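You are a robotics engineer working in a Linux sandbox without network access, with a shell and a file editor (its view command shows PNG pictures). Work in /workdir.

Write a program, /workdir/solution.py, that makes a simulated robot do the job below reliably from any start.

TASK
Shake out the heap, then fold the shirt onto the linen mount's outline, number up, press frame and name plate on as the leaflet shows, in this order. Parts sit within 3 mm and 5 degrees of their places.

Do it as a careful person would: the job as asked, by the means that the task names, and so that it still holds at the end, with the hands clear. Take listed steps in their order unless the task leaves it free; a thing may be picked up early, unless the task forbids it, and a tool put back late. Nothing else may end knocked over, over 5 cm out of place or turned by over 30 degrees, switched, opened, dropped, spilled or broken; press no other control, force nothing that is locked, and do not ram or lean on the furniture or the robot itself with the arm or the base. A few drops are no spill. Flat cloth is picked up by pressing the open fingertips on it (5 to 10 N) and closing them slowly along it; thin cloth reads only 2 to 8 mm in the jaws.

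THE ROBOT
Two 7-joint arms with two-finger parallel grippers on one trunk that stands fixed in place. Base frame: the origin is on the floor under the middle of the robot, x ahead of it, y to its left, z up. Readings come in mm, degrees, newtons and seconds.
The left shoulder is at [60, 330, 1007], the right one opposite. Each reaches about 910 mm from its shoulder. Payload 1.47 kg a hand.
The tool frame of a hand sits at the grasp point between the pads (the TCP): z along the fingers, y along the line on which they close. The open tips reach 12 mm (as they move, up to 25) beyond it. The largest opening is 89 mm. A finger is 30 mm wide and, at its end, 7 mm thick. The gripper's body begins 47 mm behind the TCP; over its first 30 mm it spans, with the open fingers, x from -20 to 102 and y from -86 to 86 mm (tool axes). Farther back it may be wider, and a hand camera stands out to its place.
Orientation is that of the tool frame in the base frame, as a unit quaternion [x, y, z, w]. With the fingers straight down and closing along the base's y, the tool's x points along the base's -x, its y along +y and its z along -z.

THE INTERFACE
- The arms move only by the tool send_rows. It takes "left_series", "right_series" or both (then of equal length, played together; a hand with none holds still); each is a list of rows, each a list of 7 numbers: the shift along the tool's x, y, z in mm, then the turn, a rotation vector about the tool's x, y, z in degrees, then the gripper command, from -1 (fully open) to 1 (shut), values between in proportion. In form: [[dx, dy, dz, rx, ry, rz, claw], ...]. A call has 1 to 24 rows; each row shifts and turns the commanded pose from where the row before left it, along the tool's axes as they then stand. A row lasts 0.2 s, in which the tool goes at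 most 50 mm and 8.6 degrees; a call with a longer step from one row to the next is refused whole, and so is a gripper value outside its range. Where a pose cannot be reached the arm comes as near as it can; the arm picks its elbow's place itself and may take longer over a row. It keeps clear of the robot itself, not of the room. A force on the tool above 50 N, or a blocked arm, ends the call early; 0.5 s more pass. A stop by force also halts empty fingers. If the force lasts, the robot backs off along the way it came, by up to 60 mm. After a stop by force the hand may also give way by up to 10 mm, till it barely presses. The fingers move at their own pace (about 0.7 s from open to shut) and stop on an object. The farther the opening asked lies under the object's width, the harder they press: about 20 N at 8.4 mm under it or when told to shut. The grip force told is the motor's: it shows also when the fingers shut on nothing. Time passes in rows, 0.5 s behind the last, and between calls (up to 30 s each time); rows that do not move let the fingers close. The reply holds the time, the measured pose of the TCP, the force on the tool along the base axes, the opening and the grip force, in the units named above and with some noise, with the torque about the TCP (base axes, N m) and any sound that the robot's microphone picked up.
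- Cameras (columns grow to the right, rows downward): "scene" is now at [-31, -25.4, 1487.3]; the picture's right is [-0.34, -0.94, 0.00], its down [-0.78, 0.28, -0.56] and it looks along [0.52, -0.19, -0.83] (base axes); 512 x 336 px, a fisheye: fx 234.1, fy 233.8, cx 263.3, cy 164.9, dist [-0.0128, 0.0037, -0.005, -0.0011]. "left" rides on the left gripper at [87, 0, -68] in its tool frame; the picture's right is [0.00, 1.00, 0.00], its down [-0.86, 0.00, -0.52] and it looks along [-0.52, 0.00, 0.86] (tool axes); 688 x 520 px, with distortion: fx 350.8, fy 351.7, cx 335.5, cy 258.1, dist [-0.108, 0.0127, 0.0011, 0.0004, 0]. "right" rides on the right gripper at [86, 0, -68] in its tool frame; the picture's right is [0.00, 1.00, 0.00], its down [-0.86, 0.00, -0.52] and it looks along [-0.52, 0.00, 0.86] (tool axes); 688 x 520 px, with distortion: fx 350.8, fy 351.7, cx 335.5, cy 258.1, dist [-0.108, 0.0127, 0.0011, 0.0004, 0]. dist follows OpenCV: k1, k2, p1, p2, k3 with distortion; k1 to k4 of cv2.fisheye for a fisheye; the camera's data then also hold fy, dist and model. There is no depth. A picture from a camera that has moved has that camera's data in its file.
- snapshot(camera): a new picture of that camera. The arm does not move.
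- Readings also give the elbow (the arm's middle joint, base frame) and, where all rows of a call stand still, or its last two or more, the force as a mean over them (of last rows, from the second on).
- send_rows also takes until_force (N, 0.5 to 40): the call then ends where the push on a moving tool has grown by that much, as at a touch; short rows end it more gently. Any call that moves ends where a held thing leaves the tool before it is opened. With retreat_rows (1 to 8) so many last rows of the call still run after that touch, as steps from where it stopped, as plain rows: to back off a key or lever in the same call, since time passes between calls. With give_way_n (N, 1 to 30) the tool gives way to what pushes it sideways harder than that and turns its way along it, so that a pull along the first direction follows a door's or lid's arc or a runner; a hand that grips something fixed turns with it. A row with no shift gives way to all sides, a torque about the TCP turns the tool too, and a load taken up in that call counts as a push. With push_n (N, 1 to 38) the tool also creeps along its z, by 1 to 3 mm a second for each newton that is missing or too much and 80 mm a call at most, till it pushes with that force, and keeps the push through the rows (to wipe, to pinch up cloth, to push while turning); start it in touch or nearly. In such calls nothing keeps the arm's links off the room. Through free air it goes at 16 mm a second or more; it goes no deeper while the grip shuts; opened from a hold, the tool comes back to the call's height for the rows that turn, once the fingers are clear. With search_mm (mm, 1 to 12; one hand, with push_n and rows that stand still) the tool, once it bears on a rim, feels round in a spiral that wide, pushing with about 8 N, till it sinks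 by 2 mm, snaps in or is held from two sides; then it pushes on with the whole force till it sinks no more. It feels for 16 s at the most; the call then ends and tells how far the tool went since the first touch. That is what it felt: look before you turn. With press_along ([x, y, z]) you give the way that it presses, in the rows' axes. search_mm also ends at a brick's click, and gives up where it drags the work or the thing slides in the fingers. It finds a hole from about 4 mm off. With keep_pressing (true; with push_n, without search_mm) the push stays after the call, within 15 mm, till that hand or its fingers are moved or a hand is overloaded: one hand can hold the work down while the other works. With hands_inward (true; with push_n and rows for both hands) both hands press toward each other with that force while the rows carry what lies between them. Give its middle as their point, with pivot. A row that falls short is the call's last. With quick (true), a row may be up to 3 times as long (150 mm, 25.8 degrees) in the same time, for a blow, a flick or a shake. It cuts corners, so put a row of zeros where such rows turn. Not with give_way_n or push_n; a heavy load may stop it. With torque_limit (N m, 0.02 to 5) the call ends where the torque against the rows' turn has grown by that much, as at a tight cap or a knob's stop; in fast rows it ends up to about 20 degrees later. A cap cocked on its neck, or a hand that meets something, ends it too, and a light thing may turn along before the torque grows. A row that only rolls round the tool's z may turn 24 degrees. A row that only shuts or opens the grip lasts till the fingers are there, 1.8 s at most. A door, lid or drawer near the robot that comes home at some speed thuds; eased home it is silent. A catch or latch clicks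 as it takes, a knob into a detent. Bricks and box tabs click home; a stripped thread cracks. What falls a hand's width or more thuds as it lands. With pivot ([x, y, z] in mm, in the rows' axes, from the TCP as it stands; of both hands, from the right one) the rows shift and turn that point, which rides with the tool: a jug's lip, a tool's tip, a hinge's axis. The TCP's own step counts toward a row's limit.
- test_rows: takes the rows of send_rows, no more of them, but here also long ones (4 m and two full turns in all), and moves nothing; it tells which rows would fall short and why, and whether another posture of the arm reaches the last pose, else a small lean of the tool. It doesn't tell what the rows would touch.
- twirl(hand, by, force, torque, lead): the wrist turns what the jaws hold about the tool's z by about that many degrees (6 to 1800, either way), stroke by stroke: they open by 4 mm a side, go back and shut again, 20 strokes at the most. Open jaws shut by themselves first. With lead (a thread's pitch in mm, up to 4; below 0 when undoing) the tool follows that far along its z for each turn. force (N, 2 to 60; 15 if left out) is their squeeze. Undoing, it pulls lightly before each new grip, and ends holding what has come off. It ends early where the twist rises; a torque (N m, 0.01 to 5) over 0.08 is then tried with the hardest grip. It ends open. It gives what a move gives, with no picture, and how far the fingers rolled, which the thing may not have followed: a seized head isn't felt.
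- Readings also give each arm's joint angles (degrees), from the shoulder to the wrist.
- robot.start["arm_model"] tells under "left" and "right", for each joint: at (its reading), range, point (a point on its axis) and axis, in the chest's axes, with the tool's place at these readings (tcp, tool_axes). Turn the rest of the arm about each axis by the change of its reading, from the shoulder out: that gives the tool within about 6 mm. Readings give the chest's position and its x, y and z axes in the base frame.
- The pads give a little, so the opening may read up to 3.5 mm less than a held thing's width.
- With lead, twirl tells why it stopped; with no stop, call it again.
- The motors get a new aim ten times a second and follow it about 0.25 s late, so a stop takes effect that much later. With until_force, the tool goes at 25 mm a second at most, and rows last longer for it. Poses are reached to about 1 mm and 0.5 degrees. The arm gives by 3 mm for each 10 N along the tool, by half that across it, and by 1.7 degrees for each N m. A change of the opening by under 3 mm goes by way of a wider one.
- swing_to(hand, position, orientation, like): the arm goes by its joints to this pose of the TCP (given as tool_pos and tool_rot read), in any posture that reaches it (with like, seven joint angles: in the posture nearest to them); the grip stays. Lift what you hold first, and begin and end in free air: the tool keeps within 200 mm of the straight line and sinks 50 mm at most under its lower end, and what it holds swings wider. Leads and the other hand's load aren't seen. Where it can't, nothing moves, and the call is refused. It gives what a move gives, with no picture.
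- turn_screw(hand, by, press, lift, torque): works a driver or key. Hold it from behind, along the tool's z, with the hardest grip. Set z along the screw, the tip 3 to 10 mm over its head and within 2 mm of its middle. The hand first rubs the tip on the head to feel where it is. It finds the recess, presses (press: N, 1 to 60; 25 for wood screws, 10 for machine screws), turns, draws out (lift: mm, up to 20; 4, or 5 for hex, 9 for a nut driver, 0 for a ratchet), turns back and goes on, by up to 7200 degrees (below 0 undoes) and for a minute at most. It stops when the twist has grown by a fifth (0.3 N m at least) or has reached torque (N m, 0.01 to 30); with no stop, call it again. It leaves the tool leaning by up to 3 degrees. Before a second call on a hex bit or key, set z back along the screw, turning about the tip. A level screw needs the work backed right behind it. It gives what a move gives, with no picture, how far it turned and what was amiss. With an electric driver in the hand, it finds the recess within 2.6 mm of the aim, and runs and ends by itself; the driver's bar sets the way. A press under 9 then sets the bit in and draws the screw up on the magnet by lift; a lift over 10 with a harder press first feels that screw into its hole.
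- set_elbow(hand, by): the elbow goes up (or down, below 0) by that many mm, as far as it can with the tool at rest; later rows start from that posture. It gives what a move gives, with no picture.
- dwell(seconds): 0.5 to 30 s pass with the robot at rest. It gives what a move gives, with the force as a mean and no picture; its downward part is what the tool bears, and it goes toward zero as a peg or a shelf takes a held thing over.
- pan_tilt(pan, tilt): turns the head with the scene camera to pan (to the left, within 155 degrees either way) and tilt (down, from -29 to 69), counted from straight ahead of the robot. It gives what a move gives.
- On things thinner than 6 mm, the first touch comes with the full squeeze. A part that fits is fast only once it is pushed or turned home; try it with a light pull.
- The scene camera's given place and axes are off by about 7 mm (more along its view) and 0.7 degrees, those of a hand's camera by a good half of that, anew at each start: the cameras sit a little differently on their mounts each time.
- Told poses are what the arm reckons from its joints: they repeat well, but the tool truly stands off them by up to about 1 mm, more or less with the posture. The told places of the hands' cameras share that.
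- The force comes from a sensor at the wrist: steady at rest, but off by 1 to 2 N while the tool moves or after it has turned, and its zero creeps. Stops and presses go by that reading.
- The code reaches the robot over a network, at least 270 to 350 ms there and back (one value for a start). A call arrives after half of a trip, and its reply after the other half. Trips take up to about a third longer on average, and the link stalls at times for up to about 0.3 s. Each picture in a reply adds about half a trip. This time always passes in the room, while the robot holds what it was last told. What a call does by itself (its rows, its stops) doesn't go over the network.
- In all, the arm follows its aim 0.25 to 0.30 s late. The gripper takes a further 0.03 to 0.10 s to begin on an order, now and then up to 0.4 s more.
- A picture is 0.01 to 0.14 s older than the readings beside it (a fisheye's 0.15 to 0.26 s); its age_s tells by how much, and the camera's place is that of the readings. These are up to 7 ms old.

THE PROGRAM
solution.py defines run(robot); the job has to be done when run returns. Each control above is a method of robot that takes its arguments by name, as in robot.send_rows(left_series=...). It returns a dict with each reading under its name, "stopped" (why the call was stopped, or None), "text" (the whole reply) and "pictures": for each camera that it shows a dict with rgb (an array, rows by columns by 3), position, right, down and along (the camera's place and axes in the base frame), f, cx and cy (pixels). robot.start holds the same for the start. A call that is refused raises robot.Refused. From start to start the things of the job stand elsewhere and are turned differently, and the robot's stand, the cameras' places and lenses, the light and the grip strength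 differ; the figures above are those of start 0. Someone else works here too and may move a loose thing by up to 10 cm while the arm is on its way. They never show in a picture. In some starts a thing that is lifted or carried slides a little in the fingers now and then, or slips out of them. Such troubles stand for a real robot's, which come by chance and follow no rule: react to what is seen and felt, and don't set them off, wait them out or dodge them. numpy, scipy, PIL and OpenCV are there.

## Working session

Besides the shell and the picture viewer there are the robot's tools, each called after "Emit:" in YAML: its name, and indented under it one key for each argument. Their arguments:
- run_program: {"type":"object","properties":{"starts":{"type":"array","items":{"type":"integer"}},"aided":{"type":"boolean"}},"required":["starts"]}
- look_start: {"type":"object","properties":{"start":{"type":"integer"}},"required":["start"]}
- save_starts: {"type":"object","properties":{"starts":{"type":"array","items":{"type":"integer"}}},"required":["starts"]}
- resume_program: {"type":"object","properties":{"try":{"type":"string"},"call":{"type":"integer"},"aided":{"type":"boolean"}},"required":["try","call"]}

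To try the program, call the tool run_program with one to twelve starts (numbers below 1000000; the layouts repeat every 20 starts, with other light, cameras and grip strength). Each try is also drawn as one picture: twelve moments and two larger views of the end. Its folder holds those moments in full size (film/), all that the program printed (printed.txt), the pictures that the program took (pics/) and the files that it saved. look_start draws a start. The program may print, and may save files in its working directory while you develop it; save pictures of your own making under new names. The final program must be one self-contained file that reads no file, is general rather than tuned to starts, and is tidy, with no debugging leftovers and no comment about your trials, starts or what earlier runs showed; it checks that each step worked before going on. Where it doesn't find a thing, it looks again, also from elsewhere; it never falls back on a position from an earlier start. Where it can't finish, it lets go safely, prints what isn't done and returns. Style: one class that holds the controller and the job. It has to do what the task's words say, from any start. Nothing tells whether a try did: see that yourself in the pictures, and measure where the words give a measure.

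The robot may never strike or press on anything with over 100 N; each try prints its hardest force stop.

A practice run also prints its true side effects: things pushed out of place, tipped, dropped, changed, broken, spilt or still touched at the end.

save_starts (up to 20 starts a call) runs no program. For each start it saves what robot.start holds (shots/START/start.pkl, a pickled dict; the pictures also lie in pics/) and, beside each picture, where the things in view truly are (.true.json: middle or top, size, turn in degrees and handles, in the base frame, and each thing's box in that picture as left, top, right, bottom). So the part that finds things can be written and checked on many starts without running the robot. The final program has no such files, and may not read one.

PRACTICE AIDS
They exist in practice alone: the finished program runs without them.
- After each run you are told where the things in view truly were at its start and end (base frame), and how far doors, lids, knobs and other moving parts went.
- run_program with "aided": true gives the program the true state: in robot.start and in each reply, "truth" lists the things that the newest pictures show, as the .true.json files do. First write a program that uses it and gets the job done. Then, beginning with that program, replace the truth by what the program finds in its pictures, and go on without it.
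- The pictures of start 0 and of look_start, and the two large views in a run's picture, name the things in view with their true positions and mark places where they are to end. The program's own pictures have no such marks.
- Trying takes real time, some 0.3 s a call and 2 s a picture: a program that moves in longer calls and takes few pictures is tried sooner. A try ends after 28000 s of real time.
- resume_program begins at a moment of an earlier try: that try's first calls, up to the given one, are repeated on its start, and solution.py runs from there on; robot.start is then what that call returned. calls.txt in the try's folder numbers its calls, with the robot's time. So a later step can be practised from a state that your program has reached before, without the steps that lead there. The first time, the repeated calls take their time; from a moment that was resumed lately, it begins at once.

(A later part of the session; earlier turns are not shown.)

```bash
cd /workdir; cat src/d_shirt.py; cat dev/hooks.py
```

```text
    # ---- Handling cloth

    def trace(self, view, low, high):
        """The shirt as a picture shows it between two corners on the table."""
        points = grid(np.maximum(low, DESK[0]), np.minimum(high, DESK[1]), 2.0)
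        cloth, printed = cloth_masks(sample(view, at(points, self.ground(points) + 3)), 2.0)
        return Cloth(border(cloth, points), points[cloth], points[printed]) if cloth.sum() > 400 else None

    def see_shirt(self, xy, height=520):
        """Looks down at the shirt, expected at xy, from above its middle."""
        for attempt in range(4):
            xy = np.clip(xy, (330, -550), (520, 450))
            hand = "left" if xy[1] > 0 else "right"
            view = self.look_down(hand, xy, height, others=self.resting([OTHER[hand]]))
            cloth = self.trace(view, xy - 450, xy + 450) or self.trace(self.look("scene"), *DESK)
            if cloth is None:
                xy = np.array([420, self.lane + 300 * (-1) ** attempt])
                continue
            middle = (cloth.edge.min(0) + cloth.edge.max(0)) / 2
            if cloth.edge[:, 0].max() > xy[0] + 0.44 * height:
                middle[0] = max(middle[0], xy[0] + 61)
            if attempt > 1 or np.all(np.abs(np.clip(middle, (330, -550), (520, 450)) - xy) < (60, 130)):
                return cloth
            xy = middle
        raise Mishap("the shirt is not found")

    def see_hanging(self, hands):
        """How far the shirt seems to hang below the hands, and the area of print that faces the robot."""
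        top = np.mean([self.tips(hand) for hand in hands], 0)
        plane = grid((top[1] - 200, self.table + 20), (top[1] + 200, top[2]), 3.0)
        cloth, printed = cloth_masks(sample(self.look("scene"), np.insert(plane, 0, top[0], axis=-1)), 3.0)
        if not cloth.any():
            raise Mishap("the shirt did not come up")
        return top[2] - plane[cloth][:, 1].min(), 9 * printed.sum()

    def pinch(self, spots, headings=None, gap=40.0, lean=0.0, force=6):
        """Presses the open fingertips on the cloth and closes them slowly."""
        poses = {}
        for hand, spot in spots.items():
            floor = self.ground(spot + grid((-20, -20), (21, 21), 20)).max()
            pose = self.reach(hand, at(spot, floor + 6), (headings or {}).get(hand), lean, gap)
            poses[hand] = pose._replace(place=pose.place + Z * FINGER / 2 * abs(np.sin(np.radians(pose.lean))))
        self.plan({hand: pose._replace(place=pose.place + 110 * Z) for hand, pose in poses.items()}, 90)
        self.plan({hand: pose._replace(place=pose.place + 12 * Z) for hand, pose in poses.items()})
        for _ in range(2):
            self.move(poses)
            self.plan(poses, rows=2)
            self.plan(self.shifted(poses, gap=0.0), rows=4)
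            self.move(self.shifted(poses), push_n=force)
            poses = {hand: pose._replace(gap=gap + 25) for hand, pose in poses.items() if not self.holds(hand)}
            if not poses:
                return
            self.plan(self.shifted(poses, 20 * Z))
            self.plan(self.shifted(poses, gap=gap + 25), rows=3)
        raise Mishap("the fingers closed on nothing")

    def pinch_pair(self, left, right, gap=40.0, lean=0.0):
        """Pinches two places, closing across the line between them."""
        spots, across = {"left": left, "right": right}, 90 + wrapped(heading_of(left - right) - 90)
        outward = {"left": across, "right": across - 180}
        headings = {hand: outward[hand] - 180 * SIDE[hand] * (outward[hand] * SIDE[hand] > 150) for hand in HANDS}
        self.pinch(spots, headings, gap, lean)
        self.grip_turn = {hand: self.aim[hand].heading - across for hand in HANDS}

    def in_line(self, middle, height, span, across=90.0, lean=0.0):
        """Poses for both hands that hold an edge; across is the heading from the right hand to the left."""
        return {hand: self.reach(hand, at(middle + SIDE[hand] * span / 2 * toward(across), self.table + height),
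                                 across + self.grip_turn[hand], lean, most=55) for hand in HANDS}

    def span(self):
        return np.linalg.norm(self.tips("left") - self.tips("right"))

    def shake(self, hands, rise):
        for by in (rise, -rise, rise, -rise):
            self.plan(self.shifted(hands, by * Z), 140)
        self.move(self.shifted(hands), rows=2)

    def release(self, hands, away=(0.0, 0.0)):
        """Opens the fingers, giving way so that they do not push the cloth, and lifts them off."""
        self.plan(self.shifted(hands, at(away, 0.0), gap=32.0), rows=2)
        self.plan(self.shifted(hands, at(away, 25.0)), 15)
        self.plan({hand: self.reach(hand, self.tips(hand) + 110 * Z, *self.aim[hand][1:3], most=55) for hand in hands}, 55)

    def let_go(self):
        """Puts down whatever cloth is held and takes the hands away."""
        self.queue, self.busy = [], set()
        for hand in HANDS:
            self.take_up_pose(hand)
        high = [hand for hand in HANDS if self.holds(hand) and self.tips(hand)[2] > self.table + 130]
        if len(high) == 1:
            self.plan({high[0]: self.reach(high[0], at((430, self.lane), self.table + 110))} | self.resting([OTHER[high[0]]]))
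        elif high:
            self.plan({hand: self.reach(hand, at(self.tips(hand), self.table + 130)) for hand in HANDS})
        self.release(HANDS)
        self.move(self.resting(HANDS), 90)

    # ---- Shaking out

    def pick_tip(self, edge, distance):
        """The spot to pinch at the edge's farthest corner that the fingers can get at."""
        hampered = (np.abs(beyond(self.frame, FRAME, edge)) < 15) | (edge[:, 0] > DESK[1][0] - 45) | (edge[:, 0] < DESK[0][0] + 50)
        return spot_at(edge, tip(edge, distance - 300 * hampered))

    def dangle(self, hand):
        """Shakes the shirt in one hand, then trails it on the table; the other hand pinches its lowest corner."""
        side, other = SIDE[hand], OTHER[hand]
        under = np.array([430.0, side * max(side * self.lane - 150, -130)])
        self.plan(self.shifted([hand], 180 * Z), 70)
        self.plan({hand: self.reach(hand, at(under, self.table + 600), lean=45, most=60)} | self.resting([other]), 80)
        self.shake([hand], -130)
        length = self.see_hanging([hand])[0] - 35
        end = under + (0, side * 300)
        self.plan({hand: self.reach(hand, at(under, self.table + length + 20), lean=35, most=60)}, 70)
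        self.plan({hand: self.reach(hand, at(end, self.table + max(length - 230, 120)), lean=15)}, 55)
        self.plan({other: self.reach(other, at(under, self.table + 240), gap=89.0)}, 100)
        self.move(self.shifted([other]))
        cloth = self.trace(self.look(other), under - 260, under + 260)
        if cloth is None:
            raise Mishap("the shirt's lowest corner is not seen")
        self.pinch({other: self.pick_tip(cloth.edge, -side * cloth.edge[:, 1])})
        return length

    def untangle(self, cloth):
        """Passes the shirt from hand to hand by its lowest corner, till both hold it at its full length."""
        spot = self.pick_tip(cloth.edge, np.linalg.norm(cloth.edge - cloth.points.mean(0), axis=1))
        hand = "left" if spot[1] > self.lane / 2 else "right"
        self.plan(self.resting([OTHER[hand]]), 100)
        self.pinch({hand: spot})
        for passes in range(5):
            if self.dangle(hand) > 425 - 15 * max(passes - 2, 0) or passes == 4:
                break
            self.plan(self.shifted([hand], gap=50.0), rows=2)
            self.plan(self.shifted([hand], (0, 60 * SIDE[hand], 50)) | self.shifted([OTHER[hand]], 60 * Z), 80)
            hand = OTHER[hand]
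        self.grip_turn = {"left": 0.0, "right": -180.0}

    def stretch_and_lay(self):
        """Pulls the two held corners apart, shakes the shirt and draws it out on the table."""
        span = self.span()
        self.plan({hand: self.shifted([hand], Z * max(self.table + 150 - self.aim[hand].place[2], 0))[hand] for hand in HANDS}, 60)
        self.plan(self.in_line((360, self.lane), 410, span, lean=20), 70)
        self.move(self.shifted(HANDS))
        self.move({hand: self.shifted([hand], SIDE[hand] * (540 - span) / 2 * Y)[hand] for hand in HANDS}, 10, until_force=3)
        span = self.span() - 8
        self.plan(self.in_line((360, self.lane), 410, span, lean=20))
        self.shake(HANDS, 120)
        self.plan(self.in_line((250, self.lane), 360, span, lean=20), 60)
        self.plan(self.in_line((615, self.lane), 110, span), 60)
        self.plan(self.in_line((640, self.lane), 20, span - 20))
        self.release(HANDS)

    def pinch_far_corners(self, cloth):
        """Pinches the corner that hung lowest and the held one farthest from it, if these lie far enough apart."""
        edge = cloth.edge
        ends = [self.pick_tip(edge, side * edge[:, 1] + edge[:, 0] / 2) for side in (1, -1)]
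        depth = (edge - ends[0]) @ toward(heading_of(ends[0] - ends[1]) + 90)
        apart = np.max([np.linalg.norm(edge - end, axis=1) for end in ends], 0)
        low = self.pick_tip(edge, apart - 1000 * (depth < 0.7 * depth.max()))
        far = max(ends, key=lambda end: np.linalg.norm(end - low))
        if depth.max() < 150 or np.linalg.norm(far - low) < 340:
            return False
        self.pinch_pair(*sorted([low, far], key=lambda spot: -spot[1]))
        return True

    def hem_spots(self, edge, hem):
        first, second = edge[list(hem)]
        along = unit(second - first)
        inward = toward(heading_of(along) + 90)
        return first + 18 * along + 14 * inward, second - 18 * along + 14 * inward

    def hang_by_hem(self, left, right):
        """Lifts the shirt by its hem and shakes it; tells whether the number faces the robot."""
        self.pinch_pair(left, right)
        span = np.linalg.norm(left - right)
        self.plan(self.shifted(HANDS, 150 * Z), 60)
        self.plan(self.in_line((360, self.lane), 530, span, lean=10), 70)
        self.shake(HANDS, -100)
        return self.see_hanging(HANDS)[1] > 500

    def swap_hands(self):
        """Lays the hem down lengthwise, and gives the places where each hand takes the other's corner."""
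        span, rim = self.span(), self.mount[1] - PAD[1] / 2
        self.plan(self.in_line((430, rim), 470, span, 45.0), 70)
        self.plan(self.in_line((450, rim + 110), 380, span, 0.0), 70)
        self.plan(self.in_line((450, rim - 170), 20, span, 0.0), 60)
        self.release(HANDS, (0, -8))
        edge = self.see_shirt(np.array([450, rim - 50])).edge
        hem = find_hem(edge)
        if hem is None:
            raise Mishap("the hem is not seen")
        return sorted(self.hem_spots(edge, hem), key=lambda spot: spot[0])

    def lay_face_down(self):
        """Draws the hanging shirt out on the table, the collar toward the robot."""
        span = self.span()
        self.plan(self.in_line((215, self.lane), 430, span, lean=10), 50)
        self.plan(self.shifted(HANDS), rows=2)
        self.plan(self.in_line((665, self.lane), 45, span), self.lay_speed)
        self.plan(self.in_line((680, self.lane), 15, span), 20)
        self.release(HANDS, (8, 0))

    def flat_pose(self, cloth):
        """The pose of the hem, if the shirt lies spread out face down in the lane."""
        far = np.percentile(cloth.points[:, 0], 98)
        guess = (far + 8, cloth.points[cloth.points[:, 0] > far - 150, 1].mean(), 180.0)
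        pose, width, stray = fit_body(cloth.edge, guess, HEM, 200)
        q = local(pose, cloth.edge)
        spread = abs(width - HEM) < 25 and stray < 12 and q[np.abs(q[:, 1]) < 100, 0].max() > LENGTH - 30
        return pose if spread and len(cloth.print) < 100 and abs(pose[2] - 180) < 15 else None

    def shake_out(self):
        """Brings the shirt from any state to lie flat; gives its outline and the pose of its hem."""
        where, done = np.array([440, self.lane]), []
        for _ in range(14):
            cloth = self.see_shirt(where)
            where, pose, hem = np.array([490, self.lane]), self.flat_pose(cloth), find_hem(cloth.edge)
            if pose is not None:
                return cloth, pose
            if hem is not None and done[-3:] != ["hem"] * 3:
                done.append("hem")
                if self.hang_by_hem(*sorted(self.hem_spots(cloth.edge, hem), key=lambda spot: -spot[1])):
                    self.hang_by_hem(*self.swap_hands())
                self.lay_face_down()
                continue
            if done and done[-1] != "hem" and done[-2:] != ["corners"] * 2 and self.pinch_far_corners(cloth):
                done.append("corners")
            else:
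                done.append("untangle")
                self.untangle(cloth)
            self.stretch_and_lay()
        raise Mishap("the shirt does not come to lie flat")

    # ---- Folding

    def fold_over(self, targets, rest=12.0):
        """Carries pinched edges over in an arc, sets them down and lets go."""
        starts = {hand: self.aim[hand] for hand in targets}
        ends = {hand: self.reach(hand, at(target, self.ground(target) + rest), starts[hand].heading, starts[hand].lean)
                for hand, target in targets.items()}
        way = np.mean([unit((ends[hand].place - starts[hand].place)[:2]) for hand in targets], 0)
        for part, height in ((0.12, 0.5), (0.4, 0.9), (0.65, 0.85), (0.9, 0.45), (1.0, 0.0)):
            goals = {}
            for hand, start in starts.items():
                pose = Pose(*(a + (b - a) * part for a, b in zip(start, ends[hand])))
                rise = height * (10 + 0.35 * np.linalg.norm(ends[hand].place - start.place))
                goals[hand] = pose._replace(place=pose.place + rise * Z)
            self.plan(goals, 35)
        self.release(targets, 5 * way)

    def fold_side(self, cloth, pose, side):
        """Folds a sleeve and its side in; side is 1 for the one on the robot's left."""
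        hand = "left" if side > 0 else "right"
        q = local(pose, cloth.edge) * (1, -side)
        spots = [self.pick_tip(cloth.edge, q[:, 1] + 0.3 * q[:, 0] - 1000 * (q[:, 0] < 220)),
                 placed(pose, (30, -side * (q[q[:, 0] < 60, 1].max() - 14)))]
        targets = [placed(pose, local(pose, spot) * (1, -1) - (0, side * (FOLDED[1] + 4))) for spot in spots]
        heading = self.side_heading
        if self.two_handed:
            self.pinch({OTHER[hand]: spots[0], hand: spots[1]}, None if heading is None else {hand: heading})
            self.fold_over({OTHER[hand]: targets[0], hand: targets[1]})
        else:
            self.plan(self.resting([OTHER[hand]]), 100)
            for spot, target in zip(spots, targets):
                self.pinch({hand: spot}, None if heading is None else {hand: heading})
                self.fold_over({hand: target})

    def fold_hem(self, cloth, pose):
        """Folds the hem up to the collar."""
        pose, width, _ = fit_body(cloth.edge, pose, FOLDED[1], 350)
        q = local(pose, cloth.edge)
        length = np.percentile(q[q[:, 0] > 300, 0], 80)
        spots = {hand: np.array([16.0, -SIDE[hand] * (width / 2 - 28)]) for hand in HANDS}
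        self.pinch_pair(*(placed(pose, spots[hand]) for hand in HANDS), lean=12)
        self.fold_over({hand: placed(pose, (length - 24, spot[1])) for hand, spot in spots.items()}, 18)
        return pose

    def turn_onto_mount(self, cloth, pose):
        """Lifts the folded shirt by its collar end and lays it on the mount, number up."""
        q = local(pose, cloth.edge)
        back = np.percentile(q[:, 0], 92)
        middle = (q[:, 1].min() + q[:, 1].max()) / 2
        pose, width, _ = fit_body(cloth.edge, (*placed(pose, (back, middle)), pose[2] - 180), FOLDED[1], 170)
        length = np.percentile(local(pose, cloth.edge)[:, 0], 92)
        inset, span = self.collar_inset, width - 56
        self.pinch_pair(*(placed(pose, (inset, SIDE[hand] * span / 2)) for hand in HANDS), gap=self.collar_gap, lean=12)
        across = 90 + self.mount[2]
        self.plan(self.in_line(placed(pose, (70, 0)), 130, span, lean=12), 35)
        self.plan(self.in_line(placed(pose, (150, 0)), length + 70, span, lean=12), 35)
        self.plan(self.in_line(placed(self.mount, (-length / 2 - 40, 0)), LINEN_TOP + length + 30, span, across, 12), 35)
        self.move(self.shifted(HANDS), rows=3)
        self.see_hanging(HANDS)
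        self.plan(self.in_line(placed(self.mount, (length / 2 - inset - 40, 0)), LINEN_TOP + 70, span, across, 12), 30)
        self.plan(self.in_line(placed(self.mount, (length / 2 - inset, 0)), LINEN_TOP + 12, span, across, 12), 20)
        self.release(HANDS, (5, 0))

    def fold(self, cloth, pose):
        for side in (-1, 1):
            self.fold_side(cloth, pose, side)
            cloth = self.see_shirt(placed(pose, (LENGTH / 2, 0)))
        pose = self.fold_hem(cloth, pose)
        self.turn_onto_mount(self.see_shirt(placed(pose, (0.75 * LENGTH, 0)), 400), pose)
        self.see_shirt(self.mount[:2], 400)

    def run(self):
        self.unfold_arms()
        self.survey()
        for _ in range(6):
            try:
                self.fold(*self.shake_out())
                break
            except Mishap as mishap:
                self.note(mishap)
                self.let_go()


# ======== development hooks ========
import os, time, pickle, traceback
class Dev(ShirtFramer):
    CAP = 1e9
    def __init__(self, robot):
        super().__init__(robot)
        m = re.search(r"start(\d+)", os.getcwd())
        self.sid = int(m.group(1)) if m else -1
        self.logf, self.t0, self.k, self.stack, self.truth = open("log.txt", "a"), time.time(), 0, [], {}
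        for name in dir(ShirtFramer):
            if name[0] != "_" and name not in QUIET and callable(getattr(ShirtFramer, name)):
                setattr(self, name, self.traced(name, getattr(self, name)))
    def note(self, *a): print(*a, file=self.logf, flush=True)
    def brief(self, v):
        if isinstance(v, Cloth): return f"Cloth(A={len(v.points)*4/100:.0f},print={len(v.print)*4})"
        if isinstance(v, np.ndarray): return str(np.round(v, 1).tolist()) if v.size < 13 else f"arr{v.shape}"
        if isinstance(v, dict): return "view" if "rgb" in v else "{" + ",".join(f"{k}:{self.brief(x)}" for k, x in v.items()) + "}"
        if isinstance(v, (list, tuple)): return "(" + ",".join(map(self.brief, v)) + ")"
        if isinstance(v, float): return f"{v:.1f}"
        return getattr(v, "__name__", None) or str(v)
    def traced(self, name, f):
        def g(*a, **kw):
            self.note(" " * len(self.stack) + f"> {name}{self.brief(a)} {self.brief(kw) if kw else ''}"); self.stack.append(name)
            try: r = f(*a, **kw)
            except Mishap as e:
                self.note(" " * len(self.stack) + f"! {name}: {e}"); raise
            finally: self.stack.pop()
            if r is not None: self.note(" " * len(self.stack) + f"< {name} = {self.brief(r)}")
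            return r
        return g
    def keep(self, r):
        for t in r.get("truth") or []: self.truth[t["name"]] = t
    def call(self, control, **kw):
        if time.time() - self.t0 > self.CAP:
            self.note("TIME CAP"); raise SystemExit
        super().call(control, **kw); self.k += 1
        r = self.reading; self.keep(r)
        opts = {k: v for k, v in kw.items() if "series" not in k and k not in ("orientation", "like")}
        n = max([len(v) for k, v in kw.items() if "series" in k] + [0])
        s = f"      #{self.k} {control} {n} {self.brief(opts)} t={r['clock']} real={time.time()-self.t0:.0f}"
        for h in HANDS:
            if h + "_series" in kw:
                p = np.array(r[h + "_tool_pos"]); a = self.aim[h]
                s += f"\n         {h[0]} {np.round(p).astype(int).tolist()} h{a.heading:.0f} l{a.lean:.0f} e{np.round(p - self.sent[h][0],1).tolist()} F{r[h+'_force']} g{r[h+'_finger_gap']}/{r[h+'_finger_force']:.0f} q{np.round(r[h+'_joint angles']).astype(int).tolist()} el{np.round(r[h+'_elbow']).astype(int).tolist()}"
        extra = [l for l in r["text"].split("\n") if not re.match(r"(clock|left_|right_|chest|head|left joints|right joints)", l)]
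        if extra: s += "\n         TEXT " + " | ".join(extra)[:400]
        self.note(s)
    def look(self, camera):
        snap = self.robot.snapshot
        class Tap:
            def snapshot(_, camera):
                self.shot = snap(camera=camera); return self.shot
        robot, self.robot = self.robot, Tap()
        try: view = super().look(camera)
        finally: self.robot = robot
        self.k += 1; self.keep(self.shot)
        tag = "-".join([s for s in self.stack if s not in ("run", "look_down", "see_shirt", "see_hanging")][-1:])
        name = f"p{self.k:03d}_{tag}_{camera[0]}"
        cv2.imwrite(name + ".png", np.asarray(self.shot["pictures"][camera]["rgb"])[:, :, ::-1])
        pickle.dump(dict(view={k: v for k, v in view.items() if k != "rgb"}, truth=self.shot.get("truth"), aim={h: tuple(p) for h, p in self.aim.items()},
                         mount=self.mount, frame=self.frame, lane=self.lane, table=self.table, offset=self.offset), open(name + ".pkl", "wb"))
        t = [t for t in self.shot.get("truth") or [] if t["name"] == "blue team shirt"]
        self.note("      pic", name, *([np.array(t[0]["own_corners"] + [t[0]["neck"]]).astype(int).tolist(), {k: v for k, v in t[0].items() if k not in ("name", "centre", "corners", "own_corners", "neck", "box")}] if t else []))
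        return view
    def film(self, tag):
        self.stack.append(tag); self.look("scene"); self.stack.pop()
QUIET = "pick_tip call measured holds plan row play move take_up_pose shifted ground reach tips resting look look_down in_line span trace shake release hem_spots note".split()
def run(robot):
    job = Trial(robot)
    try: job.run()
    except SystemExit: pass
    except Exception:
        job.note(traceback.format_exc()); print("CRASH")
```

```bash
cd /workdir; cat dev/e7.py; cat dev/t1.py; cat /tmp/cal.py; ls runs
```

```text
PARK = {h: ([400, 330 * SIDE[h], 1150], outward(h)) for h in HANDS}
FR, NP = "glazed box frame", "name plate"
def run(robot):
    b = Base(robot)
    for h in HANDS: b.swing(h, *PARK[h], like=[10, -20, 0, 110, 0, 90, 95])
    b.call("pan_tilt", pan=-8, tilt=52)
    b.snap("scene", "start")
    def pose(n):
        t = b.truth(n); return np.array(t["centre"]) * [1, 1, 0], rot("z", t["yaw"] + 90)
    off, poff = {16: ((0, 1.5), (0, 0)), 9: ((1.5, 0), (1.5, 0)), 11: ((0, 3), (0, 1.5)), 7: ((3, 0), (0, 3)), 5: ((0, 0), (3, 0)), 36: ((4, 4), (2, 2))}[b.sid]
    fc, Rf = pose(FR); mc, _ = pose("linen mount"); nc, Rn = pose(NP)
    b.go({h: ([400, 330 * SIDE[h] - 60, 1100], down(180)) for h in HANDS} | FAST, tag="mid")
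    if fc[1] < -380:
        h = "right"; g = fc + Rf @ [0, 117, 0]; R = Rf @ down(180); d = np.array([95.0, 0, 0]) * 0 + Y * 60
        b.go({h: (g + Z * 930, R, 45)} | FAST, {h: (g + Z * 857,)}, {h: (g + Z * 837,), "step": 10}, {h: (None, None, 0)}, dict(rows=3), tag="grip1")
        b.go({h: (g + Z * 843,), "step": 3}, {h: (g + Z * 843 + d,), "step": 15}, dict(rows=2), tag="slide"); b.tell(FR, "box frame board", NP)
        b.go({h: (g + Z * 837,), "step": 3}, {h: (None, None, 45), "rows": 3}, {h: (g + d + Z * 950,)}, PARK | FAST)
        b.snap("scene", "slid"); b.tell(FR, "box frame board", NP)
        fc, Rf = pose(FR)
        # second leg: left hand on the near wall, right hand on the right wall
        G = {"left": (np.array([-137, 100, 841.5]), outward("left", 30)), "right": (np.array([115, -117, 837.0]), down(180))}
        def at(c, R, dz=0, gap=None): return {h: (c + R @ G[h][0] + Z * dz, R @ G[h][1], gap) for h in HANDS}
        b.go({"right": ([420, -400, 1100], down(180)), "left": ([400, 50, 1100], outward("left", 30))} | FAST, at(fc, Rf, 70, 45) | FAST, at(fc, Rf, 20), at(fc, Rf) | dict(step=10), at(fc, Rf, gap=0), dict(rows=3), tag="grip2")
        c2 = np.array([430, -250, 0.0])
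        b.go(at(fc, Rf, 10) | dict(step=5), at(fc, Rf, 105) | dict(step=20), at(c2, np.eye(3), 105) | dict(step=25), dict(rows=2), tag="carry2"); b.snap("scene", "carry"); b.tell(FR)
        b.go(at(fc, Rf, 105) | dict(step=25), at(fc + Y * 50, Rf, 10) | dict(step=20), at(fc + Y * 50, Rf, 0) | dict(step=4), at(fc + Y * 50, Rf, 0, 45), dict(rows=2), at(fc + Y * 50, Rf, 70), tag="down2")
        b.go({"left": ([400, 50, 1050], down(180)), "right": ([400, -400, 1050], down(180))} | FAST)
        b.snap("scene", "slid"); b.tell(FR, "box frame board", NP)
        fc, Rf = pose(FR)
    G = {h: (np.array([0, 117 * SIDE[h], 837.0]), down(180)) for h in HANDS}
    def at(c, R, dz=0, gap=None): return {h: (c + R @ G[h][0] + Z * dz, R @ G[h][1], gap) for h in HANDS}
    tgt = mc + [*off, 0]; I = np.eye(3)
    if fc[1] < -400: G["left"] = (np.array([-90, 117, 837.0]), down(180)); G["right"] = (np.array([90, -117, 837.0]), down(180))
    b.go(at(fc + Y * 50, Rf, 70, 45) | FAST, at(fc, Rf, 25), at(fc, Rf) | dict(step=10), at(fc, Rf, gap=0), dict(rows=3), tag="grip")
    b.go(at(fc, Rf, 10) | dict(step=5), at(fc + Y * 30, Rf, 40) | dict(step=20), at(fc + Y * 70, Rf, 110) | dict(step=25), at(tgt, I, 110) | dict(step=35), at(tgt, I, 25) | dict(step=20), dict(rows=3), tag="over"); b.tell(FR)
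    b.go(at(tgt, I, 0) | dict(step=2), until_force=6, tag="touch"); b.tell(FR)
    snap = "snap" in b.last["text"]
    for f in (10, 20):
        if snap: break
        b.go({h: () for h in HANDS} | dict(rows=5), push_n=f, tag=f"push{f}"); b.tell(FR); snap = "snap" in b.last["text"]
    if not snap:
        b.go({h: (b.aim[h][0] + Z * 3,) for h in HANDS}, tag="ease")
        dz = b.aim["left"][0][2] - 837
        b.go(at(mc, I, dz) | dict(step=1), tag="centre"); b.go(at(mc, I, 0) | dict(step=2), until_force=6, tag="touch"); b.tell(FR)
    b.go({h: (None, None, 45) for h in HANDS}, dict(rows=2), {h: (b.aim[h][0] + Z * 80,) for h in HANDS}, {h: ([400, 330 * SIDE[h], 1100], down(180)) for h in HANDS} | FAST, tag="open")
    b.snap("scene", "pressed"); b.tell(FR, NP)
    nc, Rn = pose(NP); fc, Rf = pose(FR)
    h = "left" if mc[1] > 300 else "right"
    Rg = outward(h, 30, -90, 90); Rn = Rn @ Rg
    b.go({OTHER[h]: ([450, 400 * SIDE[OTHER[h]], 1150],), h: ([380, nc[1], 980], Rn, 36)} | FAST, {h: (nc + Z * 850, Rn, 36)} | FAST, tag="plate"); b.snap(h, "plate")
    b.go({h: (nc + Z * 800,)}, {h: (nc + Z * 784,), "step": 8}, {h: (None, None, 0)}, dict(rows=4), tag="grip"); b.snap(h, "grip")
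    b.go({h: (nc + Z * 800,), "step": 8}, {h: (nc + Z * 900,)}, tag="lift"); b.snap(h, "lifted"); b.tell(NP)
    seat = fc + Rf @ [-137, 0, 0] + [*poff, 0]; top = 832
    b.go({h: ([380, (nc[1] + seat[1]) / 2 if h == "left" else -250, 930],)}, {h: (seat + Z * 930, Rf @ Rg)}, {h: (seat + Z * (top + 45),)}, tag="overseat")
    b.snap(h, "seat"); b.tell(NP)
    b.go({h: (seat + Z * (top + 35),), "step": 5})
    b.go({h: (), "rows": 3}, push_n=12, search_mm=5, press_along=[float(v) for v in b.aim[h][1].T @ -Z], tag="search"); b.tell(NP)
    b.snap(h, "in")
    b.go({h: (None, None, 30)}, dict(rows=2), {h: (b.aim[h][0] + Z * 15,)}, {h: (None, None, 0), "rows": 3}, tag="open"); b.snap(h, "in"); b.tell(NP)
    b.go({h: (b.aim[h][0] - Z * 20,), "step": 2}, until_force=15, tag="press"); b.tell(NP)
    b.go({h: (b.aim[h][0] + Z * 60, None, 60)}); b.snap(h, "end"); b.tell(NP, FR)
class Trial(Dev):
    CAP = 4500
    def __init__(self, robot):
        super().__init__(robot)
        i = STARTS.index(self.sid) if self.sid in STARTS else 0
        self.two_handed = i % 2 == 0
        self.side_heading = None if i % 4 < 2 else 0.0
        self.lay_speed = (50, 75, 110)[i % 3]
        self.collar_inset, self.collar_gap = ((20, 50.0), (28, 66.0))[(i // 2 + i // 4) % 2]
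        self.note("variant", self.two_handed, self.side_heading, self.lay_speed, self.collar_inset, self.collar_gap)
    def release(self, hands, away=(0.0, 0.0)):
        if self.stack and self.stack[-1] in ("fold_over", "turn_onto_mount"):
            self.play(); self.film("held")
        super().release(hands, away)
STARTS = [0, 1, 2, 5, 6, 7, 8, 9, 11, 13, 16, 19]
import glob,pickle,numpy as np,sys
exec(open('/workdir/dev/sheet.py').read().split("if __name__")[0])
np.set_printoptions(precision=1,suppress=True,linewidth=190)
for d in sorted(glob.glob('runs/012_start*'),key=lambda s:int(s.split('start')[1])):
    for cam,name,z0,feat,size0,w,z,size,resp in (('l','linen mount',758,warmth,PAD,24,767,OUTLINE,dark_line),('r','glazed box frame',823,darkness,FRAME,18,823,FRAME,dark_to_light)):
        out=[]
        for f in sorted(glob.glob(d+f'/p0[012]*_[sc][ea][al]*_{cam}.pkl')):
            v,P=ld2(f); v=corrected(v,np.zeros(6))
            t=[t for t in P['truth'] if t['name']==name][0]; T=np.array([*t['centre'][:2],t['yaw']+90])
            p,c=find_band(v,z0,feat,size0,w,T[:2]-260,T[:2]+260)
            p2,_,a=fit_rectangle([v],p,z,size,resp,np.zeros(6))
            out.append(f"{p-T} {p2-T} {a:.2f}")
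        print(d[9:],cam,' | '.join(out))
002_start0
003_start0
003_start2
004_start0
004_start1
004_start10
004_start2
004_start4
004_start9
005_start0
005_start1
005_start13
005_start16
005_start2
005_start5
005_start6
005_start9
006_start1
006_start16
006_start7
007_start11
007_start16
007_start36
007_start5
007_start7
007_start9
008_start11
008_start16
008_start36
008_start5
008_start7
008_start9
009_start16
010_start9
011_start16
012_start0
012_start1
012_start11
012_start13
012_start16
012_start19
012_start2
012_start5
012_start6
012_start7
012_start8
012_start9
```

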